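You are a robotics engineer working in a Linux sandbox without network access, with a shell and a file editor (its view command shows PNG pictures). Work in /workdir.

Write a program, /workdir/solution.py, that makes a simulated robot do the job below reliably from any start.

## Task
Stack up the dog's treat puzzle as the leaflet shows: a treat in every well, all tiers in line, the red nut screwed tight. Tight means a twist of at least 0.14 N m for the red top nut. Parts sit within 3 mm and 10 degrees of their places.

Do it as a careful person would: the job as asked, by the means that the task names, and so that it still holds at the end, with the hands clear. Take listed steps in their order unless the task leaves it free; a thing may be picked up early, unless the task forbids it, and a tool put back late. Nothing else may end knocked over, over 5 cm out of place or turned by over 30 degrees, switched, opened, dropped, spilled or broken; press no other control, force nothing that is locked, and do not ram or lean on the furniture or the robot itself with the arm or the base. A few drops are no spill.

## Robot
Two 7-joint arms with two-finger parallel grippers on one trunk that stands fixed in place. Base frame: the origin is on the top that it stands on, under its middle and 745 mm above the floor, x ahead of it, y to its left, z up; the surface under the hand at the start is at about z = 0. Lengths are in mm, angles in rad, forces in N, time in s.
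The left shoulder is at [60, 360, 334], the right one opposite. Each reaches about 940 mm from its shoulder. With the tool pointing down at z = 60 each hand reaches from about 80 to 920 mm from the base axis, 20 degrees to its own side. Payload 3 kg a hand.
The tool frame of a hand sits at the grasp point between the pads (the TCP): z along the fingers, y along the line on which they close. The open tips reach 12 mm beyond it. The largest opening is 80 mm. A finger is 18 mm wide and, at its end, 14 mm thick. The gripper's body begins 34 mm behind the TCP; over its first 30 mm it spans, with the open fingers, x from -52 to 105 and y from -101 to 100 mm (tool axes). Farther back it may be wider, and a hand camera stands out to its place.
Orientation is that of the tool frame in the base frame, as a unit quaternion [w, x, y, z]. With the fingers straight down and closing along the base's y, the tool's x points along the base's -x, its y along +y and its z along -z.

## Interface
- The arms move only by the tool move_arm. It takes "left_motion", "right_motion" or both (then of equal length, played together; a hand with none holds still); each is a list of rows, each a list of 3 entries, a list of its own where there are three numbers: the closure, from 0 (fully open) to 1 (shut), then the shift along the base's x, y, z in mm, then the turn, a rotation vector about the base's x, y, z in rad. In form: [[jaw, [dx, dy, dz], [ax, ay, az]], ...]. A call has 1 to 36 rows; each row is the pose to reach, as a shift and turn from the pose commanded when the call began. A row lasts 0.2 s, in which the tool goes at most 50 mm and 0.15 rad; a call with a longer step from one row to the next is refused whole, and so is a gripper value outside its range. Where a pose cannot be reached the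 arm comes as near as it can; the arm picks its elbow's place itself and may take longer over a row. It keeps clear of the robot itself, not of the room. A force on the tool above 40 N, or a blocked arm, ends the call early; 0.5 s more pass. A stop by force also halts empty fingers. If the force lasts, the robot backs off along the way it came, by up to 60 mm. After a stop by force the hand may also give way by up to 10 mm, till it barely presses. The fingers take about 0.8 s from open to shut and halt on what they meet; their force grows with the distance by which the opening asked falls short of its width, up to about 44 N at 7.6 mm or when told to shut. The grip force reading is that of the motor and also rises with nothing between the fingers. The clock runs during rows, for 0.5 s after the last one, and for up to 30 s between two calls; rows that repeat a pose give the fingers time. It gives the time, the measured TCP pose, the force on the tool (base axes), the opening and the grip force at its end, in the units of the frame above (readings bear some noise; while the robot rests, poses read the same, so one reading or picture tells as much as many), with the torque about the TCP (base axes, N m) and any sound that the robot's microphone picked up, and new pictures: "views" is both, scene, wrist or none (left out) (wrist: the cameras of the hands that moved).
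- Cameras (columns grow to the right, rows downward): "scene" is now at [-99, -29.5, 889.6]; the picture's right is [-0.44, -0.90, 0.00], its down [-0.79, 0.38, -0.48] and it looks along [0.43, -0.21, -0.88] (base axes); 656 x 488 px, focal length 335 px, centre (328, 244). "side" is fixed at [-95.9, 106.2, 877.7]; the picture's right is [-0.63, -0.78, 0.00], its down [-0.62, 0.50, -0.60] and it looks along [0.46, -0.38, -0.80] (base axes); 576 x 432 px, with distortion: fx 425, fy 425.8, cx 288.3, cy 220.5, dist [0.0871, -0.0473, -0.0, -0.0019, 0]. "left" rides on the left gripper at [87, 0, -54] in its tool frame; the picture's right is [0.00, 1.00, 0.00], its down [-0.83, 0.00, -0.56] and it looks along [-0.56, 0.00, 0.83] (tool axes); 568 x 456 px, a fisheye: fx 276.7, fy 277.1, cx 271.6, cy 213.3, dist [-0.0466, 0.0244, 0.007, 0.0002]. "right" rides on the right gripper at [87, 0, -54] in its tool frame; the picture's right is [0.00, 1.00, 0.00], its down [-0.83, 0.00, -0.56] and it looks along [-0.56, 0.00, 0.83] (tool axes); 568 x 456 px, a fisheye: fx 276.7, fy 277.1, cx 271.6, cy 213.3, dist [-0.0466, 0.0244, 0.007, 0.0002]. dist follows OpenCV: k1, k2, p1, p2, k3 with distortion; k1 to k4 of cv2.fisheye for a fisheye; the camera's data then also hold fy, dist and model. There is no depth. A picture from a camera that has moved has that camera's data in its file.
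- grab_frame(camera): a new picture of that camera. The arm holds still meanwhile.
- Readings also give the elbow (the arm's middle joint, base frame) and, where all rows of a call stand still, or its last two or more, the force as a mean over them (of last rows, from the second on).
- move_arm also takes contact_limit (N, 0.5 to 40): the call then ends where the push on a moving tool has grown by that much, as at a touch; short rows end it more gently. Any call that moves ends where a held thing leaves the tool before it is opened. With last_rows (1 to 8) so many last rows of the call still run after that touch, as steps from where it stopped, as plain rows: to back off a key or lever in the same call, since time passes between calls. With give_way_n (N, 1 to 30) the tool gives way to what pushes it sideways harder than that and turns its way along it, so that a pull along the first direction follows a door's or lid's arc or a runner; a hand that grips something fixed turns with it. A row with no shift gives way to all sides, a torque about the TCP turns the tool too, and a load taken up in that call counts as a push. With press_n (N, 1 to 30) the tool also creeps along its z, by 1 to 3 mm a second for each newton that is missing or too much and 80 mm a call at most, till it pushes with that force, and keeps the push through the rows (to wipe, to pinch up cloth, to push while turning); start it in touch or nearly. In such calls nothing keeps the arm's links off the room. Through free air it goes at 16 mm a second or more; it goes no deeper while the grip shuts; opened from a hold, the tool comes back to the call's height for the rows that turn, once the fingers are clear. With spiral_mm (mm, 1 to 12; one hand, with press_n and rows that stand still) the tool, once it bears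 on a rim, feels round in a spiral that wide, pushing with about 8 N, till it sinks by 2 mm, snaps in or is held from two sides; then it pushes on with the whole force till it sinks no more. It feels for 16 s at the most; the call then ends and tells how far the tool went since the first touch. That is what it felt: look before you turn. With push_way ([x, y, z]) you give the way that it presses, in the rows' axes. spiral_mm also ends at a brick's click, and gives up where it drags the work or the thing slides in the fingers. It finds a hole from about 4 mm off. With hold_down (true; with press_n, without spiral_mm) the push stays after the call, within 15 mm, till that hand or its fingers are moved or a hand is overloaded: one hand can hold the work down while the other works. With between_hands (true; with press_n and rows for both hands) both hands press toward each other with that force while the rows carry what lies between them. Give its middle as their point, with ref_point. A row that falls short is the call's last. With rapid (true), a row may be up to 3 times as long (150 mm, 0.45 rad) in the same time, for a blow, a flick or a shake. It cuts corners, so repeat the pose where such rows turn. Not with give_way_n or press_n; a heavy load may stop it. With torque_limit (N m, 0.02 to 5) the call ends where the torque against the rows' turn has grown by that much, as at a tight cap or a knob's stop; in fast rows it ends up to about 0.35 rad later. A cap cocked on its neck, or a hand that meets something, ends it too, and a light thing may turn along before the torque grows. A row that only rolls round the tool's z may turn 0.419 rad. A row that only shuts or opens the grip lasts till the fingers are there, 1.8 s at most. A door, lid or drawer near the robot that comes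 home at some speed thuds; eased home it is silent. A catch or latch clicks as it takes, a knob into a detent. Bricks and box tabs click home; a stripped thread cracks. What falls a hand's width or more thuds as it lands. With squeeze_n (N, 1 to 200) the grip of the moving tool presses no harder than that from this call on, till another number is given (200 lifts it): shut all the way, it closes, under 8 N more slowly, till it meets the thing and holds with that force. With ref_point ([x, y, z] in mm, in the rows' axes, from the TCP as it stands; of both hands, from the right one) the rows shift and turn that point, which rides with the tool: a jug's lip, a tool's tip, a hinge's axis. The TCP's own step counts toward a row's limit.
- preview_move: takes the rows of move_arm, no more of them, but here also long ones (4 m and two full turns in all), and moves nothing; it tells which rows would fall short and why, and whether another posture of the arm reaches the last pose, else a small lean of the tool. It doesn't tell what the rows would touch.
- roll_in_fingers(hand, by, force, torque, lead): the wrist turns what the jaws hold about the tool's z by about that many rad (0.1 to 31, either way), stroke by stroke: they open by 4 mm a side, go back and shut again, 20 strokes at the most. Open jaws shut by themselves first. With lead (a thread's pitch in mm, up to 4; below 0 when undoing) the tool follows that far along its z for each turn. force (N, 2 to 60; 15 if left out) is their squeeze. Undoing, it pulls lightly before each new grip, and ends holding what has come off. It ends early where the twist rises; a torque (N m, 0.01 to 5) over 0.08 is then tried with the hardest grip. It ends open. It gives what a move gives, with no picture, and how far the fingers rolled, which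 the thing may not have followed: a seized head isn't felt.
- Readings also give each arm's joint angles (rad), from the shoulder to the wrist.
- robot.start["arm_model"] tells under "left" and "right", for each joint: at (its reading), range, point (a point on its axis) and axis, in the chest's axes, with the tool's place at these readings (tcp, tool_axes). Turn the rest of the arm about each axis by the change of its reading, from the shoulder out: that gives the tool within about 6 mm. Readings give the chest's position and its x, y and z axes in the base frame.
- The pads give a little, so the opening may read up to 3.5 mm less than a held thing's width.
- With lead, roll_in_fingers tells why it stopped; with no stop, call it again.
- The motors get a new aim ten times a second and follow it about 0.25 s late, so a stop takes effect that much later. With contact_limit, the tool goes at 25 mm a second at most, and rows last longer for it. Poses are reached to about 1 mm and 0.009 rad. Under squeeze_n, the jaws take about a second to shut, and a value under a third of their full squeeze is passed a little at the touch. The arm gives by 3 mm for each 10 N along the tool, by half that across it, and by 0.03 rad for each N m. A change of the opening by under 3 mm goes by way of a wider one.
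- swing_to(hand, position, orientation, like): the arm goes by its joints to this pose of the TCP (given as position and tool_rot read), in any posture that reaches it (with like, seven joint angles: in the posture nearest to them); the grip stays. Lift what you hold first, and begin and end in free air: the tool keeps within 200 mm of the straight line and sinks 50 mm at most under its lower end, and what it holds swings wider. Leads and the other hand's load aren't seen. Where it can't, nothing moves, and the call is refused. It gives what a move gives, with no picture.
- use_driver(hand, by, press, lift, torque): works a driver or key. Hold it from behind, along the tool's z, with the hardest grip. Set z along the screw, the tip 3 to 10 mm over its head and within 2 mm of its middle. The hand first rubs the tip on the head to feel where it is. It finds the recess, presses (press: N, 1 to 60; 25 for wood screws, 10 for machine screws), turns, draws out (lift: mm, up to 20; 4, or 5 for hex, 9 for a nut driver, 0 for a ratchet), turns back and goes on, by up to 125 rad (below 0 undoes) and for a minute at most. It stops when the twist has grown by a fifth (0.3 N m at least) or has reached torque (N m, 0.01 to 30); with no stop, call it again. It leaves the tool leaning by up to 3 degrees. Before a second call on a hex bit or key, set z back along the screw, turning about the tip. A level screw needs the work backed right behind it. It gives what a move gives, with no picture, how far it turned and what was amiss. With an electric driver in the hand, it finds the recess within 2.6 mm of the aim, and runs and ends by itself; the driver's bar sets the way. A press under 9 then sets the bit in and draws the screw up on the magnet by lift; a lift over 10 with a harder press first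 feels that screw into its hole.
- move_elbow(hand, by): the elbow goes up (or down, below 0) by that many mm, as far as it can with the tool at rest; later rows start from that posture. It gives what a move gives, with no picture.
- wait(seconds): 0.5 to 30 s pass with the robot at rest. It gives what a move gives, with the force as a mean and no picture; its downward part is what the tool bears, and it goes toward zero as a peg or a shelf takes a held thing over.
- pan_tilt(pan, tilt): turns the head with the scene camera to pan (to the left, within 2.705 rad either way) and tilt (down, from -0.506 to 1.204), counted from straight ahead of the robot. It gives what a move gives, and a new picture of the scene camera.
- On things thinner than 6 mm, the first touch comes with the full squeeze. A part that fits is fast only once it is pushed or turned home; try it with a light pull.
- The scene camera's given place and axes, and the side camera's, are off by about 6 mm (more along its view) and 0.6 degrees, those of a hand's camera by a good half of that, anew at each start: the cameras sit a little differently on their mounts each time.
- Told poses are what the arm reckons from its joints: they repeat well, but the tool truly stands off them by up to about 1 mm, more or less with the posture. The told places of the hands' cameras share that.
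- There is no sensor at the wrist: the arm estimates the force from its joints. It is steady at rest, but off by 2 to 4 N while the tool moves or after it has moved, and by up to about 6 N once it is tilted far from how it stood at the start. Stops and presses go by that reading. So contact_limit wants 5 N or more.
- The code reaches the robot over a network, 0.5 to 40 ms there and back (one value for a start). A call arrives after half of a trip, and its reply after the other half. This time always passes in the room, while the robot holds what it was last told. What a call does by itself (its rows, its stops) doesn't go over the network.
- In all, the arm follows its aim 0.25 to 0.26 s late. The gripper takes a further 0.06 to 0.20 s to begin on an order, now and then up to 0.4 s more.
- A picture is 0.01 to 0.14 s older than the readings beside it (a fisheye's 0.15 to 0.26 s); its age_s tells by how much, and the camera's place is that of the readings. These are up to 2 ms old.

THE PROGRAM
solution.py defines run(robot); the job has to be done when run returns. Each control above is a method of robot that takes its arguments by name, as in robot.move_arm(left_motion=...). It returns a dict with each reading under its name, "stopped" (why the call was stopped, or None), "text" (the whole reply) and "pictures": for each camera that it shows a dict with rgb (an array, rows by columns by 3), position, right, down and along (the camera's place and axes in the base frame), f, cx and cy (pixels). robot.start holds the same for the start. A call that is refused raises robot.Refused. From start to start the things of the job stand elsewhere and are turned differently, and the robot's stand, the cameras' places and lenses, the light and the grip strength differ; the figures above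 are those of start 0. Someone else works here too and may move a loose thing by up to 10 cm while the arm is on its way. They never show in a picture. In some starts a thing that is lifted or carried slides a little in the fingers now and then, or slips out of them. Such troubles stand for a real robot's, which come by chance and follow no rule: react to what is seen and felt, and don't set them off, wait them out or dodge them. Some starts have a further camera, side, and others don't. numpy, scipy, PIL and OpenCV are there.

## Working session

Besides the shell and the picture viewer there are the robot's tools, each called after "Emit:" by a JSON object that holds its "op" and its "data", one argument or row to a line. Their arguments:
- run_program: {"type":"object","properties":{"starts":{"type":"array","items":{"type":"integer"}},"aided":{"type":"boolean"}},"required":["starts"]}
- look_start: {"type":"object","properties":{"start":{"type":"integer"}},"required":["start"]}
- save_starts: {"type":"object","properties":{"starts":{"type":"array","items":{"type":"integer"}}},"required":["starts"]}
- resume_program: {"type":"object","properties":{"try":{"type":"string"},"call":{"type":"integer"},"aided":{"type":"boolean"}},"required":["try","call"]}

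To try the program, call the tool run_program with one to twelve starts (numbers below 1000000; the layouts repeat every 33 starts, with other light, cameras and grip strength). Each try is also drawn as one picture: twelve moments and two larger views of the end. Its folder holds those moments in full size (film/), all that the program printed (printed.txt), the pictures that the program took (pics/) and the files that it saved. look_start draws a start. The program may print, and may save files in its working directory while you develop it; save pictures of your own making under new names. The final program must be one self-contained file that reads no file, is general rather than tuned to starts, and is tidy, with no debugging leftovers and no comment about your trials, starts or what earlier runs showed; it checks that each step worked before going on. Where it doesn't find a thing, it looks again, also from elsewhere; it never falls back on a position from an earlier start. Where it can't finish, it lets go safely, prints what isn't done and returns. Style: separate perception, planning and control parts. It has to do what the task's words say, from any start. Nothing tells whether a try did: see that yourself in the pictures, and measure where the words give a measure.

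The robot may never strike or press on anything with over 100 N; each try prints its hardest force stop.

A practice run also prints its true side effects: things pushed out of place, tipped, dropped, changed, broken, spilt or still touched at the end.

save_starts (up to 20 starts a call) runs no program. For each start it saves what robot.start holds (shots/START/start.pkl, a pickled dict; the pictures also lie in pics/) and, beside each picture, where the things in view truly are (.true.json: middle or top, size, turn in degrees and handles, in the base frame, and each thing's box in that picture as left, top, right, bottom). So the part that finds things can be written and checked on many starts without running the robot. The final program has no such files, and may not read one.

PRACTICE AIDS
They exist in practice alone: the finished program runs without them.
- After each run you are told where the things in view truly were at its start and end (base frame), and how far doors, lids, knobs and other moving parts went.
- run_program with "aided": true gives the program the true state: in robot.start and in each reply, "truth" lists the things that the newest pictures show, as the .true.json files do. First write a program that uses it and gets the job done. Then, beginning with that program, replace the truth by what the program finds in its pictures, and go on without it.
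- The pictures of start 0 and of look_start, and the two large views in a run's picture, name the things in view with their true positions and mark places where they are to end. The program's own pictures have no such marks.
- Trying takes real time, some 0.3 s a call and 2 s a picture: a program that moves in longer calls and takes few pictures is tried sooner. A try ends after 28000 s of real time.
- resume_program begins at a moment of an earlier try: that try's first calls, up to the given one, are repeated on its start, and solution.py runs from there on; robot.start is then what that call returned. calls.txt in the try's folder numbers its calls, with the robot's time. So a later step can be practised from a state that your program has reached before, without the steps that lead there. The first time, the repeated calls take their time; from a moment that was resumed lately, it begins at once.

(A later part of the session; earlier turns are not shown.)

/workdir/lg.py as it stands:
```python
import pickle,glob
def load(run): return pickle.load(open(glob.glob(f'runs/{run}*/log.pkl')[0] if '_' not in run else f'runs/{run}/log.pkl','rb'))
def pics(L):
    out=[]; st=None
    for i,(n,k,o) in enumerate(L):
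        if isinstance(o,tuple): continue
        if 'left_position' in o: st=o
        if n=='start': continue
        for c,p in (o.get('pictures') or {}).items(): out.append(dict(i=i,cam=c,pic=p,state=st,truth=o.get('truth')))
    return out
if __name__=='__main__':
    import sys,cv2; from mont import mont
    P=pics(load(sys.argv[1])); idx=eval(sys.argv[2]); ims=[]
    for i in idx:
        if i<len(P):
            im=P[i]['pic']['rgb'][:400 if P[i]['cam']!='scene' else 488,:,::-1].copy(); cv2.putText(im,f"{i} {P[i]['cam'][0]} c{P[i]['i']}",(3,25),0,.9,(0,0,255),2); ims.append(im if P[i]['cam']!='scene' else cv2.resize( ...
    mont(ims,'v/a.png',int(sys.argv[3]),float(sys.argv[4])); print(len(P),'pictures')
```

```bash
cd /workdir; cat src/b_see.py | head -c 29500
```

```text
# ======================================================================================
# Perception
# ======================================================================================

def ramp(values, low, high):
    return np.clip((values - low) / (high - low), 0, 1)


class Unknown:
    """A pose to be fitted, with a first belief: its spread in shift and turn along given axes."""

    def __init__(self, pose, spread, axes=None):
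        self.pose, self.belief = pose.copy(), pose.copy()
        self.spread = np.asarray(spread, float)
        self.axes = np.eye(3) if axes is None else axes

    def prior(self):
        """The belief's information matrix, and the step that would lead back to it."""
        axes = np.kron(np.eye(2), self.axes)
        back = np.r_[self.belief[:3, 3] - self.pose[:3, 3], turn_between(self.pose, self.belief)]
        return axes @ np.diag(self.spread ** -2) @ axes.T, back

    def step(self, change):
        self.pose = frame(turn(change[3:]) @ self.pose[:3, :3], self.pose[:3, 3] + change[:3])


class Camera:
    """What is learned of one camera: how it really sits on its mount, and its white."""

    def __init__(self):
        self.mount = Unknown(np.eye(4), (3, 3, 5, 0.006, 0.006, 0.006))
        self.white = np.full(3, 200.0)


class View:
    """One picture with its geometry, and colour layers that run from 0 to 1."""
    LENS_CIRCLE, HAND_ROW = 278, 378

    def __init__(self, picture, camera, tool=None, opening=None):
        self.rgb, self.camera, self.tool = np.asarray(picture["rgb"]), camera, tool
        axes = np.array([picture["right"], picture["down"], picture["along"]], float).T
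        self.told = frame(Rotation.from_matrix(axes).as_matrix(), picture["position"])
        self.focal = np.array([picture["f"], picture.get("fy", picture["f"])])
        self.centre = np.array([picture["cx"], picture["cy"]])
        self.fisheye = picture["dist"] if picture.get("model") == "fisheye" else None
        self.sway = Unknown(np.eye(4), (0.4, 0.4, 0.4, 0.001, 0.001, 0.001))  # of the arm, off its readings
        self.white, self.opening, self.layers = camera.white, opening, {}
        self.mask_hand()

    def mask_hand(self):
        self.clear = np.zeros(self.rgb.shape[:2], np.uint8)
        self.clear[2:-2, 2:-2] = 1
        if self.tool is not None:
            rows, columns = np.indices(self.clear.shape)
            x, y = columns - self.centre[0], rows - self.centre[1]
            self.clear[(np.hypot(x, y) > self.LENS_CIRCLE) | (rows > self.HAND_ROW - x * x / 900)] = 0
            for corners in box_corners(hand_boxes(self.opening)[:4]):
                self.blot(self.clear, carry(self.tool, corners))

    @property
    def pose(self):
        return self.told @ self.camera.mount.pose @ self.sway.pose

    def project(self, points):
        local = carry(inverse(self.pose), points)
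        if self.fisheye is None:
            return local[..., :2] / np.maximum(local[..., 2:], 1.0) * self.focal + self.centre
        off_axis = np.maximum(np.hypot(local[..., 0], local[..., 1]), 1e-9)
        angle = np.arctan2(off_axis, local[..., 2])
        bent = angle * np.polyval([*self.fisheye[::-1], 1], np.minimum(angle, 1.3) ** 2)
        return local[..., :2] * (bent / off_axis)[..., None] * self.focal + self.centre

    def blot(self, mask, points):
        """Sets a mask to 0 over the outline of a convex thing."""
        pixels = np.clip(self.project(points), -5000, 5000).round().astype(np.int32)
        cv2.fillConvexPoly(mask, cv2.convexHull(pixels), 0)

    def without(self, solids):
        """A copy in which these (prism, pose) pairs are masked out."""
        view = copy.copy(self)
        view.clear = self.clear.copy()
        for shape, pose in solids:
            self.blot(view.clear, carry(pose, shape.rims()))
        return view

    @staticmethod
    def read(image, pixels, smooth=True):
        flat = np.clip(pixels, -9, 9999).reshape(-1, pixels.shape[-2], 2).astype(np.float32)
        values = cv2.remap(image, flat, None, cv2.INTER_LINEAR if smooth else cv2.INTER_NEAREST)
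        return values.reshape(pixels.shape[:-1] + image.shape[2:])

    def sees(self, points):
        return self.read(self.clear, self.project(points), smooth=False) > 0

    def balance(self, board=None):
        """Takes white from the board, or else from what is brightest in the picture."""
        if board is None:
            colours = self.rgb[self.clear > 0][::7].astype(float)
        else:
            points = carry(board, np.mgrid[-295:296:8, -140:141:8, :1].reshape(3, -1).T)
            pixels = self.project(points)[self.sees(points)]
            count, _ = np.histogramdd(pixels, (36, 30), ((0, 660), (0, 490)))
            colours = self.read(self.rgb, pixels).astype(float) if (count > 0).sum() > 40 else np.zeros((0, 3))
        colours = colours[np.ptp(np.log(colours + 5), axis=1) < 0.4]
        if len(colours) > 30:
            brightness = colours.min(1)
            low, high = np.percentile(brightness, (70, 95) if board is None else (45, 90))
            self.white = self.camera.white = np.median(colours[(brightness >= low) & (brightness <= high)], 0)
            self.layers.clear()

    def layer(self, name, pixels):
        """The values of a colour layer at these pixels."""
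        if not self.layers:
            self.layers.update(colour_layers(self.rgb, self.white))
        return self.read(self.layers[name], pixels) / np.float32(255)


def colour_layers(rgb, white):
    """How much each pixel looks like each thing, from 0 to 255. Wood, treats and the orange tier share
    their hue, and are told apart by how red they are for their brightness."""
    logs = np.log(cv2.GaussianBlur(rgb / np.float32(white), (0, 0), 0.8) + 0.04)
    red, yellow, light = logs[..., 0] - logs[..., 1], logs[..., 1] - logs[..., 2], logs.mean(2)
    hue, strength = np.degrees(np.arctan2(yellow, red)), np.hypot(red, yellow)

    def hued(middle, width, least):
        return ramp(np.abs(wrap(hue - middle, 360)), width + 5, width - 5) * ramp(strength, 0.6 * least, 1.4 * least)

    over_wood = red - np.interp(light, (-1.5, -0.7, -0.3, 0.1), (0.36, 0.28, 0.21, 0.09))
    over_treat = red - np.interp(light, (-1.5, -0.8, -0.4, 0.0), (0.68, 0.50, 0.32, 0.10))
    warm = hued(47, 19, 0.25) * ramp(over_wood, 0.03, 0.19)
    grey = ramp(strength, 0.24, 0.12)
    layers = {
        "teal": hued(180, 35, 0.25), "purple": hued(-60, 28, 0.18), "yellow": hued(84, 13, 0.5),
        "red": hued(6, 18, 0.5), "treat": warm, "orange": warm * ramp(over_treat, -0.12, 0.1),
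        "wood": hued(55, 22, 0.2) * (1 - warm), "pale": grey * ramp(light, -1.0, -0.6),
        "dark": ramp(strength, 0.4, 0.25) * ramp(light, -0.3, -0.8),
    }
    light = np.int16(255 * light)
    return {"light": light, "shade": -light, **{name: np.uint8(255 * layer) for name, layer in layers.items()}}


# ---- fitting outlines ----

class Body(Unknown):
    """A rigid thing to be fitted: (prism, its place in the thing, colour layer) for each piece."""

    def __init__(self, pieces, pose, spread, axes=None, views=None):
        super().__init__(pose, spread, axes)
        self.pieces, self.views = pieces, views
        self.quality, self.seen = 0.0, 0.0


def prism_edges(shape, pose, eye, layer, spacing):
    """(layer, points, tangents, outward directions) for the edges of a prism that an eye sees.
    Across each edge, going outward, the layer's value falls."""
    eye = carry(inverse(pose), eye)
    points, normals = shape.outline(spacing)
    tangents = np.cross(UP, normals)
    profile = shape.profile()
    slopes = [(0, -1), *[(z1 - z0, in1 - in0) for (in0, z0), (in1, z1) in zip(profile, profile[1:])], (0, 1)]
    faces = [unit(normals * out + UP * up) for out, up in slopes]
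    edges = []
    for (inset, z), below, above in zip(profile, faces, faces[1:]):
        rim = points - normals * inset + UP * z
        outline = (((eye - rim) * below).sum(1) > 0) != (((eye - rim) * above).sum(1) > 0)
        edges.append((layer, rim[outline], tangents[outline], (below + above)[outline]))
    if not shape.half and np.hypot(*eye[:2]) > shape.radius:
        foot, top = (z for inset, z in profile if not inset)
        zs = np.arange(foot + 1.5, top - 1, spacing)
        for way in (1, -1):
            normal = about_z(np.arctan2(eye[1], eye[0]) + way * np.arccos(shape.radius / np.hypot(*eye[:2])))[:, 0]
            line = normal * shape.radius + np.outer(zs, UP)
            edges.append((layer, line, 0 * line + UP, 0 * line + normal))
    if abs(eye[2]) > shape.height / 2:
        for x, radius in shape.openings if eye[2] > 0 else shape.underside:
            ring, normals = Prism(0, radius, 0).outline(spacing)
            middle = (x, 0, np.sign(eye[2]) * shape.height / 2)
            edges.append(("shade", ring + middle, np.cross(UP, normals), normals))
    axes = pose[:3, :3].T
    return [(name, carry(pose, where), along @ axes, out @ axes) for name, where, along, out in edges if len(where)]


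def find_edges(view, layer, points, tangents, outward, search):
    """Looks across predicted edges. For those in sight it gives the points, how the picture
    position answers to their shift, the distance to the edge found (px), and its strength."""
    both = view.project(points + np.vstack([np.zeros(3), np.eye(3)])[:, None] * 0.5)
    pixels, slopes = both[0], (both[1:] - both[0]).transpose(1, 2, 0) * 2
    along = unit(np.einsum("nij,nj->ni", slopes, tangents))
    normals = along[:, ::-1] * (1, -1)
    answer = np.einsum("ni,nij->nj", normals, slopes)
    sign = np.where((answer * outward).sum(1) < 0, -1.0, 1.0)[:, None]
    normals, answer = normals * sign, answer * sign
    offsets = np.arange(-search - 3, search + 3.1, 0.5)
    lines = pixels[:, None] + offsets[:, None] * normals[:, None]
    clear = view.read(view.clear, lines, smooth=False) > 0
    seen = clear[:, np.abs(offsets) <= 2].all(1)
    if not seen.any():
        return points[:0], answer[:0], offsets[:0], offsets[:0]
    lines, clear = lines[seen], clear[seen]
    values = view.layer(layer, lines)
    fall = np.clip(np.roll(values, 5, 1) - np.roll(values, -5, 1), 0, 1)
    colours = np.sqrt(view.read(view.rgb, lines) / view.white)
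    change = np.linalg.norm(gaussian_filter1d(colours, 1.8, axis=1, order=1), axis=2)
    score = change * np.minimum(fall, 0.4) * clear * (np.abs(offsets) <= search)
    best = np.clip((score / (1 + (offsets / search) ** 2)).argmax(1), 1, len(offsets) - 2)
    rows = np.arange(len(best))
    before, at, after = (change[rows, best + k] for k in (-1, 0, 1))
    nudge = np.clip((after - before) / np.maximum(2 * (2 * at - before - after), 1e-6), -1, 1) * 0.5
    strength = ramp(fall[rows, best], 0.08, 0.35) * (score[rows, best] > 0)
    return points[seen], answer[seen], offsets[best] + nudge, strength


def fit(bodies, views, searches=(8, 5, 3, 2), cameras=False):
    """Moves bodies, and the cameras too if asked, till their edges lie on those in the pictures."""
    unknowns = list(bodies)
    if cameras:
        unknowns += [*{view.camera.mount for view in views}, *(view.sway for view in views)]
    slots = {unknown: slice(6 * k, 6 * k + 6) for k, unknown in enumerate(unknowns)}
    for search in searches:
        information, pull = np.zeros((6 * len(unknowns),) * 2), np.zeros(6 * len(unknowns))
        for body in bodies:
            agreeing = expected = seen = 0.0
            for view in body.views or views:
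                eye = view.pose[:3, 3]
                spacing = max(2.0, np.linalg.norm(body.pose[:3, 3] - eye) / 85)
                for shape, place, layer in body.pieces:
                    wide = 3 if shape.half > 100 else 1
                    for name, *edge in prism_edges(shape, body.pose @ place, eye, layer, spacing * wide):
                        points, answer, distance, strength = find_edges(view, name, *edge, search)
                        weight = strength / (1 + (distance / (0.2 + 0.3 * search)) ** 2) ** 1.5
                        rows = np.zeros((len(points), len(pull)))
                        rows[:, slots[body]] = np.c_[answer, np.cross(points - body.pose[:3, 3], answer)]
                        if cameras:
                            axes = view.told[:3, :3]
                            rows[:, slots[view.camera.mount]] = rows[:, slots[view.sway]] = -np.c_[
                                answer @ axes, np.cross(points - eye, answer) @ axes]
                        information += rows.T @ (rows * weight[:, None]) * 0.5
                        pull += rows.T @ (weight * distance) * 0.5
                        agreeing += (strength * np.exp(-(distance / 1.3) ** 2)).sum()
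                        expected, seen = expected + len(edge[0]), seen + len(points)
            body.quality, body.seen = agreeing / max(seen, 12), seen / max(expected, 1)
        for unknown in unknowns:
            slot, (prior, back) = slots[unknown], unknown.prior()
            information[slot, slot] += prior
            pull[slot] += prior @ back
        change = np.linalg.solve(information, pull)
        for unknown in unknowns:
            unknown.step(change[slots[unknown]])


LYING = (30, 30, 0.1, 0.001, 0.001, 0.5)  # the spread of a thing that lies flat on a known surface


def board_body(pose):
    return Body([(BOARD, shift(z=-BOARD.height / 2), "pale")], pose, LYING)


def leaflet_body(pose):
    return Body([(SHEET, SHEET_PLACE, "pale")], pose, LYING)


def base_body(pose, bare=True):
    wells = [(BOSS, BASE[1][1], "dark")] if bare else []
    return Body([(PLATE, BASE[0][1], "dark")] + wells, pose, LYING)


def part_body(kind, pose, spread=LYING, axes=None):
    return Body([(SHAPES[kind], np.eye(4), kind)], pose, spread, axes)


# ---- searching from above ----

class Plan:
    """A raster over the table, onto which pictures are laid as if seen from straight above."""

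    def __init__(self, centre, reach, step):
        self.step = step
        offsets = np.arange(-reach, reach + step, step, dtype=float)
        xs, ys = np.meshgrid(centre[0] + offsets, centre[1] + offsets)
        self.points = np.stack([xs, ys, 0 * xs], -1)

    def lay(self, views, layer, heights, masks=None):
        """The mean of a layer over the views, at the given heights; near views count for more."""
        points = self.points + np.multiply.outer(heights, UP)
        total, weights = np.zeros(points.shape[:2]), 1e-3
        for k, view in enumerate(views):
            pixels = view.project(points)
            weight = view.read(view.clear if masks is None else masks[k], pixels, smooth=False)
            weight = weight * (300 / np.linalg.norm(points - view.pose[:3, 3], axis=-1)) ** 3
            total, weights = total + weight * view.layer(layer, pixels), weights + weight
        return (total / weights).astype(np.float32)

    def match(self, image, zones, reach, yaws):
        """For each cell the best score of a pattern over the yaws, and that yaw. zones gives
        (weight, mask) pairs for points in the pattern's frame."""
        offsets = np.arange(-(reach // self.step), reach // self.step + 1) * self.step
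        xs, ys = np.meshgrid(offsets, offsets)
        scores = []
        for yaw in yaws:
            local = np.stack([xs, ys, 0 * xs], -1) @ about_z(yaw)
            kernel = sum(weight * mask / mask.sum() for weight, mask in zones(local))
            scores.append(cv2.filter2D(image, -1, kernel.astype(np.float32), borderType=cv2.BORDER_CONSTANT))
        return np.max(scores, 0), np.asarray(yaws)[np.argmax(scores, 0)]

    def peaks(self, match, least, count=1):
        """(score, level pose at z = 0) of the best matches."""
        score, yaw = match
        cells = np.argwhere((score == maximum_filter(score, int(22 / self.step) | 1)) & (score > least))
        cells = sorted(map(tuple, cells), key=lambda cell: -score[cell])[:count]
        return [(score[cell], level(*self.points[cell], yaw[cell])) for cell in cells]

    def find(self, image, shape, ring, least, count=1, allowed=True):
        """Where an image is high inside a shape's outline and low in a ring round it."""
        def zones(local):
            outside = shape.outside(local)
            return (1, outside < -1), (-1, (outside > 4) & (outside < 4 + ring))

        reach = np.hypot(shape.half, shape.half_across) + shape.radius + ring + 4
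        turns = int(np.clip(shape.half / 1.7, 1, 60))
        score, yaw = self.match(image, zones, reach, np.arange(turns) * np.pi / turns)
        return self.peaks((score * allowed, yaw), least, count)


def find_stage(view):
    """The board, the base and the leaflet, roughly, from a picture of the head camera; or None."""
    view.balance()
    eye, axis = view.pose[:3, 3], view.pose[:3, 2]
    plan = Plan(eye + axis * min(eye[2] / max(-axis[2], 0.1), 1100), 750, 5)

    def laid(layer):
        return plan.lay([view], layer, BOARD.height)

    found = plan.find(laid("pale") - 1.5 * laid("wood"), BOARD, 22, 0.8)
    if not found:
        return None
    board = shift(z=BOARD.height) @ found[0][1]
    view.balance(board)
    off_board = BOARD.outside(carry(inverse(board), plan.points))
    bases = plan.find(plan.lay([view], "dark", BOARD.height + 15), PLATE, 20, 0.4, allowed=off_board < -45)

    def lower_edge(local):
        x, y = np.abs(local[..., 0]) - LEAFLET_WIDTH / 2, local[..., 1]
        return ((1, (x < -5) & (y > 4) & (y < 40)), (-1, (x < 0) & (y < -2) & (y > -20)),
                *[(-0.5, (x > 12) & (x < 40) & (np.abs(y - 2) < 14) & (local[..., 0] * side > 0)) for side in (1, -1)])

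    paper = (plan.lay([view], "pale", 0.0) - plan.lay([view], "wood", 0.0)) * (off_board > 4)
    facing = np.arctan2(axis[1], axis[0]) - np.pi / 2
    edges = plan.match(paper, lower_edge, 260, facing + np.radians(np.arange(-100, 101, 2)))
    leaflets = [(score + 2 * printed(view, pose), pose) for score, pose in plan.peaks(edges, 1.0, 60)]
    if not bases or not leaflets:
        return None
    return World(board, shift(z=BOARD.height) @ bases[0][1], max(leaflets, key=lambda pair: pair[0])[1])


def printed(view, leaflet):
    """How much of the sheet's face is covered with print, if the leaflet stands at this pose."""
    patch = np.mgrid[-45:46:6, -35:36:6, :1].reshape(3, -1).T
    middles = np.mgrid[-150:151:100, -100:61:80, :1].reshape(3, -1).T
    points = carry(leaflet @ SHEET_PLACE, middles[:, None] + patch)
    light = view.layer("light", view.project(points))
    return ramp(np.median(np.abs(np.diff(light)), axis=1), 0.01, 0.05).mean()


def settle_stage(world, views):
    """Fits the board, the base and the leaflet in the hands' pictures, and with them how the
    cameras sit. Returns whether the base was found."""
    for view in views:
        view.balance(world.board)
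    board, base, leaflet = board_body(world.board), base_body(world.base), leaflet_body(world.leaflet)
    fit([board, base, leaflet], views, (30, 22, 15, 10, 7))
    world.board, world.base, world.leaflet = board.pose, base.pose, leaflet.pose
    find_parts(world, views, ("teal", "orange", "purple", "yellow"))
    parts = [part_body(part.kind, part.pose, spread_of(part.pose)) for part in world.parts]
    fit([board, base, *parts], views, (7, 5, 4, 3, 2, 2), cameras=True)
    fit([leaflet], views)
    for view in views:
        view.mask_hand()
    world.board, world.base, world.leaflet, world.parts = board.pose, base.pose, leaflet.pose, []
    return base.quality > 0.3


def spread_of(pose):
    return LYING if slope_of(pose) < 0.02 else (30, 30, 3, 0.1, 0.1, 0.5)


def open_ground(world, view, kind):
    """A mask of the pixels in which a loose part of this kind may show."""
    strip = Prism(LEAFLET_WIDTH / 14, 0, 1, half_across=SHEET.half_across)
    sheet = [(strip, world.leaflet @ SHEET_PLACE @ shift(k * LEAFLET_WIDTH / 7)) for k in range(-3, 4)]
    alike = [(part.shape, part.pose) for part in world.parts if {part.kind, kind} <= {"treat", "orange"}]
    return view.without(sheet + alike).clear


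def lowered(world, shape, pose):
    """The pose moved up or down till the part rests on the board or the table."""
    skin = carry(pose, shape.skin(3))
    return shift(z=-(skin[:, 2] - world.ground(skin)).min()) @ pose


def leaning_body(world, kind, guess, downhill, angle):
    shape = SHAPES[kind]
    axes = np.stack([np.cross(UP, downhill), -downhill, UP], 1)
    pose = frame(turn(axes[:, 0] * angle) @ about_z(yaw_of(guess)), guess[:3, 3])
    spread = (30, 30, 3, 0.1, 0.1, 0.5) if shape.half else (30, 30, 1, 0.08, 0.03, 0.5)
    return part_body(kind, lowered(world, shape, pose), spread, axes)


MARKS = {TIER: (1, WELLS), COVER: (1, WELLS), NUT: (-1, NUT.underside), TREAT: (1, ())}


def marks_agree(shape, pose, views):
    """Above 0 if the pictures show the dark marks on the face that has them at this pose, below 0 if
    on the other face. The marks are a tier's wells, the cover's paw prints and the nut's hole."""
    marked_side, marks = MARKS[shape]
    vote = 0.0
    for view, (x, radius) in product(views, marks):
        facing = unit(carry(inverse(pose), view.pose[:3, 3]) - (x, 0, 0))[2]
        rings = np.multiply.outer(np.r_[radius * np.array([0.2, 0.5, 0.8]), radius + 4.5], Prism(0, 1, 0).outline(0.3)[0])
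        points = carry(pose, rings + (x, 0, np.sign(facing) * shape.height / 2))
        if abs(facing) > 0.3 and view.sees(points).mean() > 0.9:
            light = view.layer("light", view.project(points))
            darker = np.median(light[3]) - np.percentile(light[:3], 25)
            vote += facing * marked_side * (2 * ramp(darker, 0.1, 0.4) - 1)
    return vote


def resting_bodies(world, kind, guess):
    """The part near a guess as it would lie flat, and as it would lean on the board's edge or lie on its side."""
    shape, middle, steps = SHAPES[kind], guess[:3, 3], np.eye(3)[:2]
    outward = unit(np.r_[world.off_board(middle + steps) - world.off_board(middle - steps), 0])
    off_board = world.off_board(carry(guess, shape.outline(4)[0]))
    floors = {BOARD.height * (off_board < 0).any(), BOARD.height * (world.off_board(middle) < 6)}
    askew = []
    if np.abs(off_board).min() < 8:
        angles = (0.12, 0.28) if shape.half else (0.42, 0.6)
        leaning = [leaning_body(world, kind, guess, outward, angle) for angle in angles]
        askew += [body for body in leaning if Part(kind, body.pose).foot < 5]
    if not shape.half:
        floor = float(world.support(middle))
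        floors = floors | {floor} if floor < 25 else {floor}
        yaws = np.arctan2(outward[1], outward[0]) + np.radians(np.arange(-75, 76, 30))
        askew += [part_body(kind, level(*middle[:2], floor + shape.radius, yaw) @ frame(about_y(np.pi / 2)))
                  for yaw in yaws]
    return [part_body(kind, level(*middle[:2], z + shape.height / 2, yaw_of(guess))) for z in floors], askew


def tumbled_bodies(kind, guess, views):
    """The part at any height and in any attitude, where its colour shows in all the pictures.
    Each body comes from a random search that narrows down on the best of its draws."""
    shape, dice = SHAPES[kind], np.random.default_rng(0)
    rims = shape.rims(14 if shape.half else 8)
    starts = [(roll, 0, 0) for roll in (0, 0.5, -0.5, 1.1, -1.1, 1.57)] + [(0, 0.8, 0), (0, -0.8, 0)]
    if not shape.half:
        starts = [about_z(yaw)[:, 0] * tilt for tilt in (0.4, 1.1) for yaw in np.arange(6) * np.pi / 3]
    bodies = []
    for start in starts:
        axes = about_z(yaw_of(guess))
        mean, spread = np.r_[guess[:2, 3], 45, 0, 0, 0], np.array([20, 20, 25, 0.08, 0.3, 0.3])
        for _ in range(10):
            draws = dice.normal(mean, spread, (150, 6))
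            points = rims @ (axes @ turn(draws[:, 3:]) @ turn(start)).transpose(0, 2, 1) + draws[:, None, :3]
            score = sum(np.maximum(view.layer(kind, view.project(points)), 0.3 * ~view.sees(points)) for view in views)
            best = draws[np.argsort((score * (points[..., 2] > -2)).sum(1))[-20:]]
            mean, spread = best.mean(0), 0.3 * spread + 0.8 * best.std(0)
        bodies.append(part_body(kind, frame(axes @ turn(mean[3:]) @ turn(start), mean[:3]), (20, 20, 20, 0.4, 0.4, 0.4)))
    return bodies


def sights_of(world, part, views):
    """The views, with what may hide a part masked out."""
    return [view.without(world.occluders(part, view.pose[:3, 3])) for view in views]


def examine(world, kind, guess, views):
    """The best fit of a part near a guess. Of fits that are about as good, the simpler one wins."""
    shape = SHAPES[kind]

    def best_of(bodies, searches=(9, 6, 4, 3, 2)):
        for body in bodies:
            body.views = sights_of(world, Part(kind, body.pose), views)
            fit([body], [], searches)
        best = max(bodies, key=lambda body: body.quality)
        if (marks_agree(shape, best.pose, views) or best.pose[:3, 2] @ guess[:3, 2]) < 0:
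            best.pose, best.belief = turned_over(best.pose), turned_over(best.belief)
            fit([best], [], searches)
        return best

    flat, askew = resting_bodies(world, kind, guess)
    best = flat = best_of(flat)
    askew = best_of(askew + [part_body(kind, guess, spread_of(guess))])
    if askew.quality > 1.08 * flat.quality:
        best = askew
    if best.quality < 0.75 and len(views) > 1:
        searches = (14, 14, 10, 10, 7, 5, 3) * bool(shape.half) + (9, 7, 7, 5, 5, 4, 3, 2)
        tumbled = best_of(tumbled_bodies(kind, guess, flat.views), searches)
        near = apart(tumbled.pose, guess) < shape.half + shape.radius + 8
        if near and tumbled.quality > best.quality + (0.1 if shape.half else 0.2):
            best = tumbled
    return best


def find_parts(world, views, kinds=("teal", "orange", "purple", "yellow", "red", "treat")):
    """Adds to the world the loose parts that it lacks, as far as these pictures show them."""
    plan = Plan(world.board[:2, 3], 560, 2.5)
    for kind in kinds:
        shape = SHAPES[kind]
        if not world.lacking(kind):
            continue
        floor = world.ground if shape.half else world.support
        masks = [open_ground(world, view, kind) for view in views]
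        image = plan.lay(views, kind, floor(plan.points) + shape.height * 0.65, masks)
        found = []
        for score, guess in plan.find(image, shape, 8, 0.2, 2 * world.lacking(kind) + 1):
            part = Part(kind, raised(guess, floor(guess[:3, 3]) + shape.height / 2))
            part.views = best_views(world, part, views)
            if part.views:
                body = examine(world, kind, part.pose, part.views)
                part.pose = body.pose
                found += [(body.quality + score + 0.05 * len(part.views), part)] * int(body.quality > 0.3)
        for _, part in sorted(found, key=lambda pair: -pair[0]):
            alone = all(np.linalg.norm((part.pose - other.pose)[:3, 3]) > 14 for other in world.parts)
            if world.lacking(kind) and alone:
                world.parts.append(part)


def best_views(world, part, views, count=4):
    """The nearest views that show a part."""
    around = part.pose[:3, 3] + np.array([(0, 0, 0), (9, 0, 0), (-9, 0, 0), (0, 9, 0), (0, -9, 0)])
    showing = [view for view, sight in zip(views, sights_of(world, part, views)) if sight.sees(around).mean() > 0.5]
    return sorted(showing, key=lambda view: np.linalg.norm((view.pose - part.pose)[:3, 3]))[:count]


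# ---- following things while the job goes on ----

def follow_parts(world, view, target=None):
    """Refits the loose parts near the camera, and looks for those that are not where they were.
    A target that is not found any more is struck off."""
    missing = []
    for part in world.loose():
        if part is not target and np.linalg.norm(part.pose[:3, 3] - view.pose[:3, 3]) > 300:
            continue
        body = part_body(part.kind, part.pose, spread_of(part.pose))
        fit([body], sights_of(world, part, [view]), (12, 8, 5, 3, 2))
        if body.seen < 0.4 and part is not target:
            continue
        if body.quality < 0.25:
            missing.append(part)
            continue
        part.views = [view] + part.views[-3:] * int(apart(body.pose, part.pose) < 5)
        if part is target:
            body = examine(world, part.kind, body.pose, part.views)
        else:
            fit([body], sights_of(world, part, part.views), (3, 2))
        part.pose = body.pose
    world.parts = [part for part in world.parts if part not in missing]
    find_parts(world, [view])
    for part in missing:
        if part is not target and world.lacking(part.kind) > (target in missing and part.kind == target.kind):
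            world.parts.append(part)


def follow_stack(world, views):
    """Refits the base from its plate and from the top of the stack. Returns whether it was seen."""
    slab, before = world.top_slab(), world.base
    shape, layer = (slab.shape, slab.kind) if slab else (PLATE, "dark")
    for searches in ((6, 4, 3, 2, 2), (14, 10, 6, 4, 3, 2, 2)):
        slabs = [(part.shape, part.pose) for part in world.parts if part.shape.half]
        top = base = base_body(world.base, bare=slab is None)
        base.views = [view.without(world.post() + slabs) for view in views]
        if slab:
            top = part_body(slab.kind, slab.pose)
            top.views = [view.without(world.post()) for view in views]
        top.spread[2] = 0.6
        fit([base, top] if slab else [base], [], searches)
        if top.quality > 0.3 and top.se
```

```bash
cd /workdir; cat src/b_see.py | tail -c +29400; cat why.py; cat sl.py; cat rp.py; cat pall.sh; cat plantest.py
```

```text
.6
        fit([base, top] if slab else [base], [], searches)
        if top.quality > 0.3 and top.seen > 0.2:
            yaw = yaw_of(base.pose if base.quality > 0.3 and base.seen > 0.25 else world.base)
            world.move_base(level(*top.pose[:2, 3], world.base[2, 3], yaw))
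            if slab:
                slab.pose = at_height(top.pose, slab.pose[2, 3])
            return True
        plan = Plan(world.base[:2, 3], 160, 2.5)
        height = slab.pose[2, 3] + shape.height / 2 if slab else BOARD.height + 15
        for _, found in plan.find(plan.lay(views[-1:], layer, height), shape, 10, 0.35):
            yaw = yaw_of(world.base) + wrap(yaw_of(found) - yaw_of(world.base), np.pi)
            world.move_base(level(*found[:2, 3], world.base[2, 3], yaw))
    world.move_base(before)
    return False


def pinpoint(part, views):
    """Refits a part's place from the pictures of one approach, which share the arm's own error."""
    body = part_body(part.kind, part.pose, (5, 5, 0.6, 0.001, 0.001, 0.05 if part.shape.half else 0.001))
    fit([body], views, (3, 2, 2))
    if body.quality > 0.3:
        part.pose = body.pose


def follow_load(load, view):
    """Refits how the load sits between the fingers. One picture cannot tell how far off a small
    part is, so one that has slid no longer counts as sitting true."""
    slab = bool(load.part.shape.half)
    spread = (6, 1.5, 3, 0.005, 0.1, 0.01) if slab else (5, 2, 0.01, 0.001, 0.001, 0.001)
    near, far = (part_body(load.part.kind, view.tool @ load.in_hand, spread, view.tool[:3, :3]) for _ in range(2))
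    fit([near], [view], (6, 4, 3, 2))
    fit([far], [view], (25, 16, 10, 6, 4, 3, 2))
    body = far if far.quality > near.quality + 0.1 else near
    if body.quality < 0.3:
        return
    seen = inverse(view.tool) @ body.pose
    if slab or abs(seen[0, 3] - load.in_hand[0, 3]) > 3.5:
        load.in_hand, load.square, load.sightings = seen, load.square and slab, []
        return
    load.sightings.append(seen)
    load.in_hand = load.in_hand + (seen - load.in_hand) / (len(load.sightings) + np.array([[1], [0], [1], [1]]))


def fit_disc(views, seat, radius, z, layer):
    """The seat, shifted to where the pictures show a level disc at height z over it; or None."""
    body = Body([(Prism(0, radius, 0.01), shift(z=z), layer)], seat, (5, 5, 0.01, 0.001, 0.001, 0.001))
    fit([body], views, (8, 6, 4, 3, 2))
    return body.pose if body.quality > 0.55 else None


def fit_well(views, seat):
    """A treat's seat, refitted from the rim of its well."""
    found = fit_disc(views, seat, WELL_RADIUS, WELL_DEPTH - TREAT.height / 2, "shade")
    return seat if found is None or apart(found, seat) > 3 else found


def fit_treat_in_well(views, seat):
    """The pose of the treat that lies flat in a well, or None."""
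    return fit_disc(views, seat, TREAT.radius - 0.6, TREAT.height / 2, "light")


def fit_on_post(kind, views, seat):
    """The pose of a slab or the nut that sits on the post, at whatever height and twist; or None."""
    twists = (0, 0.25, -0.25) if SHAPES[kind].half else (0,)
    bodies = [part_body(kind, seat @ level(0, 0, z, twist), (0.5, 0.5, 6, 0.001, 0.001, 0.3))
              for z, twist in product((0, 6, 12), twists)]
    for body in bodies:
        fit([body], views, (7, 5, 3, 2))
    body = max(bodies, key=lambda body: body.quality)
    return body.pose if body.quality > 0.35 and apart(body.pose, seat) < 4 else None
from rp import *
import sys
m=boot(sys.argv[1],own=True); P=print
f=lambda v,k=0:'['+' '.join(f'{x:.{k}f}' for x in v)+']'
R=m.Planner.route
def route(s,hand,a,b,boxes,idle=None,refused=()):
    r=R(s,hand,a,b,boxes,idle,refused)
    if r is None:
        arm=s.arms[hand]; P(len(m.R.log),'NOROUTE',hand,len(refused))
        for q in (a,b):
            T,links=arm.chain(q); o,w=(s.obstacles(hand,idle=idle,swinging=k) for k in (0,1))
            P('    ',f(T[:3,3]),f(T[:3,2],1),f(q,1),'room',f([o.room(T,boxes),w.room(T,boxes)]),'links',f([o.room_for_links(links),w.room_for_links(links)]))
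    return r
m.Planner.route=route
A=m.Planner.adjust
def adjust(s,pick,before):
    r=A(s,pick,before)
    if not r: P(len(m.R.log),'adjust no',pick.part.kind,f((pick.part.pose-before)[:3,3],1),f(m.turn_between(before,pick.part.pose),2),'reach',pick.reach is not None)
    return r
m.Planner.adjust=adjust
M=m.Hands.move
def move(s,hand,goal,*a,**k):
    r=M(s,hand,goal,*a,**k); o=m.R.log[-1][2]
    t=[l for l in o['text'].split('\n') if 'out of reach' in l]
    if t: P(len(m.R.log)-1,'short',hand,f(goal[:3,3]),f(goal[:3,2],1),f(s.posture(hand),1),t[0].split('can:')[1][:110],'' if r else 'FAILED')
    return r
m.Hands.move=move
play(m)
import pickle,numpy as np,sys
L=pickle.load(open(f'runs/{sys.argv[1]}/log.pkl','rb')); h='left'
for i in range(int(sys.argv[2]),min(len(L),int(sys.argv[3]))):
    n,k,o=L[i]
    if n=='wait' and k['seconds']<1: continue
    if n=='grab_frame': print(i,'pic',k['camera']); continue
    h=k.get('hand') or k.get('camera') or ([x.split('_')[0] for x in k if 'motion' in x]+[h])[0]
    print(i,n[:5],h[0],*[f'{a}={b}' for a,b in k.items() if 'motion' not in a and a not in('hand','orientation','position','like','camera')], *(o if isinstance(o,tuple) else (f"t{o['clock']}",o[h+'_position'],o[h+'_opening'],o[h+'_gripper_force'],o[h+'_wrist_force'],(o['stopped'] or '')[:70],o.get('sound') or '',*[l[:150] for l in (o.get('text') or '').split('\n') if 'out of reach' in l])))
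"""Offline replay: from rp import *; hooks; play(run, upto)"""
import sys,pickle,numpy as np,glob
from mont import mont
np.set_printoptions(precision=1,suppress=True,linewidth=220)
def boot(run,own=True):
    """own: the code that made the run; else the present one"""
    src=open(f'runs/{run}/solution.py').read() if own else ''.join(open(f).read() for f in ('src/a_head.py','src/b_see.py','src/c_plan.py','src/d_control.py','devlog.py'))
    G={'__name__':'sol'}; import types; m=types.ModuleType('sol'); sys.modules['sol']=m; G=m.__dict__
    exec(compile(src,'sol','exec'),G); G['_REPLAY']=None
    for f in ('devworld.py','devsee.py'): exec(compile(open(f).read(),f,'exec'),G)
    G['LOG']=m._load(run); return m
class Off:
    offline=1
    class Refused(Exception): pass
    def __getattr__(s,n):
        def f(**k): raise SystemExit('end of log')
        return f
def hook(m,name,after,cls=None):
    o=cls or m; g=getattr(o,name)
    def h(*a,**k):
        r=g(*a,**k); after(r,*a); return r
    setattr(o,name,h)
def play(m,upto=None,quiet=True):
    if quiet:
        m.print=lambda *a,**k:None
    I=m.Job.__init__
    def init(s,robot): I(s,robot); m.JOB=s; m.R=robot
    m.Job.__init__=init
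    try: m.run(Off(),m.LOG[:upto])
    except SystemExit as e: print('--',e)
export OMP_NUM_THREADS=1; timeout 560 python3 plantest.py 'range(0,33,2)' $1 > p0.txt 2>&1 & timeout 560 python3 plantest.py 'range(1,33,2)' $1 > p1.txt 2>&1; wait; cat p0.txt p1.txt | grep -E 'DRAG|NO|LOOP|CLEAR|^  |Error|missing' | sed 's/\[relay [^>]*> [lr] [^]]*\]/r/g'
import sys,time,numpy as np
for f in ('src/a_head.py','src/c_plan.py','devworld.py','dbgplan.py'): exec(compile(open(f).read(),f,'exec'))
from tools_truth import truth,start
np.set_printoptions(precision=0,suppress=True,linewidth=200)
def desc(r): 
    T=r.poses[-1]; return f"{r.hand[0]} p{np.degrees(np.arcsin(T[2,0])):.0f} r{np.degrees(np.arcsin(T[2,1])):.0f} c{r.cost:.1f}"
def simulate(s,w,verbose):
    t0=time.time(); P=Planner(start(s),w); busy='left'; out=[]; q={h:PARKED[h] for h in HANDS}
    def go(r,boxes,tag):
        rt=P.route(r.hand,q[r.hand],r.posture,boxes)
        if rt is None: out.append(f'NOROUTE-{tag}{P.arms[r.hand].chain(q[r.hand])[0][:3,3]}{P.arms[r.hand].chain(r.posture)[0][:3,3]}')
        q[r.hand]=r.posture
    for step in leaflet_steps():
        for k in range(5):
            if not w.loose(step.kind): out.append('missing'); break
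            pk=P.pick(step,busy)
            if pk is None:
                part=w.loose(step.kind)[0]; t=time.time(); d=P.drag(part,busy)
                if d: out.append(f'[DRAG {step.kind} {part.pose[:2,3]} {desc(d.reach)} {d.way} {time.time()-t:.0f}s]'); part.pose=shift(*d.way)@part.pose; continue
            pk=pk or P.clearing_pick(w.loose(step.kind),busy)
            if pk is None and verbose: why_pick(P,w.loose(step.kind)[0])
            if pk is None: out.append(f'NOPICK {step.kind} {[p.pose[:3,3] for p in w.loose(step.kind)]}'); w.parts.remove(w.loose(step.kind)[0]); break
            h=pk.reach.hand; part=pk.part
            if h!=busy: go(Reach(busy,[],PARKED[busy],0),hand_boxes(50),'park')
            busy=h; go(pk.reach,hand_boxes(pk.grip.opening),'pick'); w.parts.remove(part)
            G=pk.grip.in_hand; bx=np.vstack([hand_boxes(2*part.shape.radius),load_boxes(part.shape,G)])
            if pk.to_seat:
                pl=P.placing(h,part,step,G); go(pl,bx,'place')
                if pk.cost>5: out.append(f'[{step.kind} {part.pose[:2,3]} {desc(pk.reach)} o{pk.grip.opening:.0f} x{G[0,3]:.0f}]')
                part.pose=w.seat(step); part.seated=True; w.parts.append(part); break
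            la=P.laying(h,part,G,step if part.kind==step.kind else None)
            H=la and la.poses[-1]@G
            if la is None or pk.cost>9.5 or part.kind!=step.kind: out.append(f'[{"relay" if part.kind==step.kind else "CLEAR"} {part.kind} {part.pose[:2,3]} t{np.degrees(tilt_of(part.pose)):.0f} {desc(pk.reach)} o{pk.grip.opening:.0f} > {desc(la) if la else "NOLAY"}]')
            else: out.append('R')
            if la is None: break
            go(la,bx,'lay'); part.pose=level(H[0,3],H[1,3],10+part.shape.height/2,yaw_of(H)) if tilt_of(H)<.9 else H; w.parts.append(part)
        else: out.append('LOOP')
    print(s,f'{time.time()-t0:.0f}s',' '.join(out),flush=True)
if __name__=='__main__':
    for s in eval(sys.argv[1]): simulate(s,truth_world(truth(s)),len(sys.argv)>2)
```

```bash
cd /workdir; cat runs/026_start53/trace.txt; python3 sl.py 026_start53 160 195
```

```text
32 t59 survey 13 parts; mounts [1.7 0.6 -3.2] [-1.8 -2.0 -1.5]
44 t108 take treat l [320.4 -353.1 17.6] tilt 0  
57 t121   check treat True 1v [0.9 0.5] true off [-0.7 0.0 0.5] tilt 0
67 t135 take treat l [391.7 -156.8 17.2] tilt 0  
79 t149   check treat True 1v [0.5 -0.9] true off [-0.0 0.7 0.5] tilt 0
90 t168 take teal r [615.6 -368.1 21.5] tilt 0  
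99 t181   check teal True 1v [0.4 -0.2 1.3 0.2] true off [0.7 -0.7 0.0] tilt 0 yaw 0
108 t198 take treat l [149.0 -12.6 10.4] tilt 29 REPLAN 
127 t231 take treat l [147.7 -10.4 7.8] tilt 0  
140 t243   check treat True 1v [0.2 0.1] true off [0.7 0.0 0.5] tilt 0
150 t257 take treat l [433.3 -94.0 17.3] tilt 0  
162 t271   check treat True 1v [-0.9 -0.9] true off [2.1 0.0 0.5] tilt 0
172 t289 take orange l [318.0 -71.7 20.7] tilt 0  
206 t362 take orange l [168.1 -145.1 20.4] tilt 0  
218 t392   check orange True 1v [0.2 0.9 -0.4 -3.5] true off [0.7 -0.7 0.0] tilt 0 yaw -3
228 t409 take treat l [485.9 -144.9 17.0] tilt 0  
240 t424   check treat True 1v [-0.8 0.2] true off [0.7 -4.2 0.5] tilt 0
249 t437 take treat r [593.3 -492.4 11.3] tilt 23 REPLAN 
263 t463 take treat r [662.2 -425.5 12.0] tilt 90 REPLAN 
282 t494 take treat r [594.0 -492.9 8.0] tilt 0  
294 t505   check treat True 1v [0.4 1.0] true off [0.7 1.4 0.5] tilt 0
305 t524 take purple l [257.0 -6.2 20.4] tilt 0  
338 t599 take purple l [377.1 -100.2 20.3] tilt 0  
348 t616   check purple True 1v [0.2 0.3 -0.7 -0.1] true off [0.7 -0.7 0.0] tilt 0 yaw 0
359 t637 take treat l [227.8 59.6 12.2] tilt 27  RELAY
380 t661 take treat l [420.2 -144.3 17.2] tilt 0  
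395 t682   check treat True 2v [-0.6 -0.0] true off [2.2 0.0 -0.5] tilt 0
406 t701 take treat r [669.2 -431.2 14.5] tilt 88  RELAY
428 t731 take treat l [447.5 -170.5 17.3] tilt 0  
443 t749   check treat True 2v [1.2 -1.5] true off [1.4 0.7 0.5] tilt 0
454 t764 take yellow r [551.5 -303.8 17.2] tilt 0  
463 t774   check yellow True 1v [-0.4 -0.4 1.5 -0.3] true off [0.7 -0.7 0.0] tilt 0 yaw 6
468 t781 take red r [412.1 -482.5 11.4] tilt 0 REPLAN 
478 t795 take red r [411.9 -482.5 12.1] tilt 0  
503 t1021   check red True 1v [0.2 0.3 1.9 -0.1] true off [-0.0 0.0 0.8] tilt 0
160 move_ l t269.6 [320.9, -227.4, 164.5] 34.2 0.1 [0.9, -1.2, -3.6]  
162 pic left
163 swing l t276.7 [349.7, -47.5, 114.4] 34.2 0.1 [1.5, -0.2, -2.8]  
164 move_ l t277.8 [349.7, -47.5, 114.4] 70.2 0.2 [1.4, -0.1, -2.4]  
166 pic left
167 move_ l t282.2 [347.6, -46.5, 53.0] 70.2 0.2 [0.2, -0.1, -0.3]  
169 pic left
170 move_ l contact_limit=9.0 t286.5 [346.1, -44.4, 29.8] 70.2 0.0 [0.4, 0.0, -0.5]  
171 move_ l squeeze_n=200 t288.1 [346.1, -44.3, 29.9] 54.1 34.7 [0.3, -0.4, -0.8]  
172 move_ l t289.4 [350.3, -49.6, 114.7] 54.1 34.8 [0.0, -1.2, -3.6]  
173 swing l t296.4 [392.3, -177.7, 180.7] 54.1 34.7 [0.0, 0.4, -1.7]  
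175 pic left
176 move_ l t298.8 [330.2, -238.8, 170.6] 54.1 34.4 [0.9, 0.8, -1.8]  
177 move_ l contact_limit=14 t301.0 [329.7, -238.6, 139.9] 54.1 34.6 [-0.4, -0.4, -2.3] stopped in row 2 (left hand): the force on the tool changed by as much 
178 move_ l press_n=8 spiral_mm=5 t305.8 [329.3, -238.4, 112.8] 54.1 34.9 [0.0, -1.7, -0.8] stopped in row 3 (left hand): it sank and bears again, or is held from 
179 move_ l contact_limit=14 t306.9 [329.3, -238.2, 112.1] 54.1 35.0 [1.3, -1.6, -2.4] stopped in row 1 (left hand): the force on the tool changed by as much 
180 move_ l press_n=8 spiral_mm=5 t311.7 [328.7, -238.9, 103.3] 54.1 34.7 [1.3, -1.7, -0.5] stopped in row 3 (left hand): it sank and bears again, or is held from 
181 move_ l contact_limit=14 t312.9 [328.7, -238.9, 102.8] 54.1 34.2 [1.7, -2.1, -0.3] stopped in row 1 (left hand): the force on the tool changed by as much 
182 move_ l press_n=8 spiral_mm=5 t327.3 [327.7, -239.9, 95.6] 54.0 34.2 [2.1, -0.9, -0.7] stopped in row 3 (left hand): it sank and bears again, or is held from 
183 move_ l contact_limit=14 t328.4 [327.5, -239.9, 95.1] 54.0 34.3 [2.1, -2.1, -2.0] stopped in row 1 (left hand): the force on the tool changed by as much 
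184 move_ l press_n=8 spiral_mm=5 t336.4 [327.4, -240.0, 91.8] 54.0 34.2 [1.0, -0.5, -1.3] stopped in row 3 (left hand): it sank and bears again, or is held from 
185 move_ l t337.9 [327.2, -239.8, 190.0] 54.0 34.6 [1.6, 0.4, -4.5]  
187 pic left
188 swing l t344.8 [250.9, -116.3, 116.2] 54.0 34.4 [1.3, -1.9, -1.7]  
189 move_ l t345.9 [200.6, -165.1, 76.2] 54.0 34.3 [2.0, -0.3, -1.5]  
191 pic left
192 move_ l t348.0 [201.4, -165.7, 43.6] 54.0 33.7 [1.1, -0.1, -2.9]  
193 move_ l contact_limit=6 t349.3 [201.9, -165.0, 32.3] 54.0 34.9 [0.6, -1.7, -2.4] stopped in row 1 (left hand): the force on the tool changed by as much 
194 move_ l t350.4 [202.0, -165.0, 32.2] 64.0 0.0 [1.1, -0.9, -2.4]  
```

```bash
cd /workdir; cat runs/026_start53/printed.txt | tail -30; ls runs/026_start53; cat devworld.py devsee.py | head -80
```

```text
experiment full
118 studied treat [('[149 -13 7]', 0)] true 
Trying again: the orange tier did not slide down the post
186-196 laid orange (was 0)
259 studied treat [('[594 -493 8]', 0)] true 
273 studied treat [('[662 -426 12]', 90)] true 
Trying again: the purple tier did not slide down the post
319-329 laid purple (was 0)
360-370 laid treat (was 27)
407-417 laid treat (was 88)
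The puzzle is stacked and its nut is tight.
S13 0.7. 0.7. 1.0. p 0.7. 2.1. 1.0. 4.3. p p 1.6. 1.0. r 2.2. r 1.6. 1.0. p 0.0.
MB 254 real 2440 s; cpu 109 calls 505
calls.txt
film
film.png
log.pkl
pics
printed.txt
solution.py
trace.txt
# builds a World from a truth list (development only)
def kind_of(t):
    n=t['name']
    for k in ('treat','teal','orange','purple','yellow','red'):
        if k in n.split(): return k
def truth_world(T):
    g=lambda n:[t for t in T if t['name']==n][0]
    b=g('white toy board'); board=level(*b['centre'][:2],10,np.radians(b['yaw']))
    b=g('puzzle base'); base=level(*b['centre'][:2],10,np.radians(b['yaw']))
    b=g('puzzle leaflet'); leaf=level(*b['centre'][:2],0,np.radians(b['yaw']))@shift(y=-96.5)
    w=World(board,base,leaf)
    for t in T:
        k=kind_of(t)
        if not k: continue
        sh=SHAPES[k]; c=np.array(t['centre'],float); tl=np.radians(t['tilt']); yw=np.radians(t['yaw'])
        if t['tilt']<2: P=level(c[0],c[1],float(w.ground(c,2))+sh.height/2 if c[2]<45 else c[2],yw)
        else:
            best=None
            for a in np.arange(0,2*np.pi,.05):
                R=turn(tl*np.array([np.cos(a),np.sin(a),0])); R=R@about_z(yw); R=about_z(yw-yaw_of(R))@R
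                Q=frame(R,c); pts=carry(Q,sh.skin(3)); e=pts[:,2]-w.ground(pts)
                sc=abs(e.min())+abs(pts[:,2].min()-t['foot_top_z'][0])*.5
                if best is None or sc<best[0]: best=(sc,Q)
            P=best[1]
        w.parts.append(Part(k,P))
    return w
from lg import *
def qpose(p,q): return frame(Rotation.from_quat([*q[1:],q[0]]).as_matrix(),p)
def mkview(e,cams):
    c=e['cam']; st=e['state']
    return View(e['pic'],cams[c]) if c=='scene' else View(e['pic'],cams[c],qpose(st[c+'_position'],st[c+'_tool_rot']),st[c+'_opening'])
def draw(view,bodies,scale=2,box=None,layer=None):
    im=view.rgb[...,::-1] if layer is None else cv2.cvtColor((np.clip(view.layer(layer),0,1)*255).astype(np.uint8),cv2.COLOR_GRAY2BGR)
    im=cv2.resize(np.where(view.clear[...,None]>0,im,im//2),None,fx=scale,fy=scale,interpolation=cv2.INTER_CUBIC)
    for b in bodies:
        for shape,place,layer in b.pieces:
            for name,P,t,o in prism_edges(shape,b.pose@place,view.pose[:3,3],layer,3):
                for u in (view.project(P)+.5)*scale-.5:
                    if 0<=u[0]<im.shape[1] and 0<=u[1]<im.shape[0]: cv2.circle(im,tuple((u*16).astype(int).tolist()),10,(0,255,0),-1,cv2.LINE_AA,4)
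    if box is not None:
        c,r=box; u=(view.project(c)*scale).astype(int); im=cv2.getRectSubPix(im,(2*r,2*r),tuple(map(float,u)))
    return im
```

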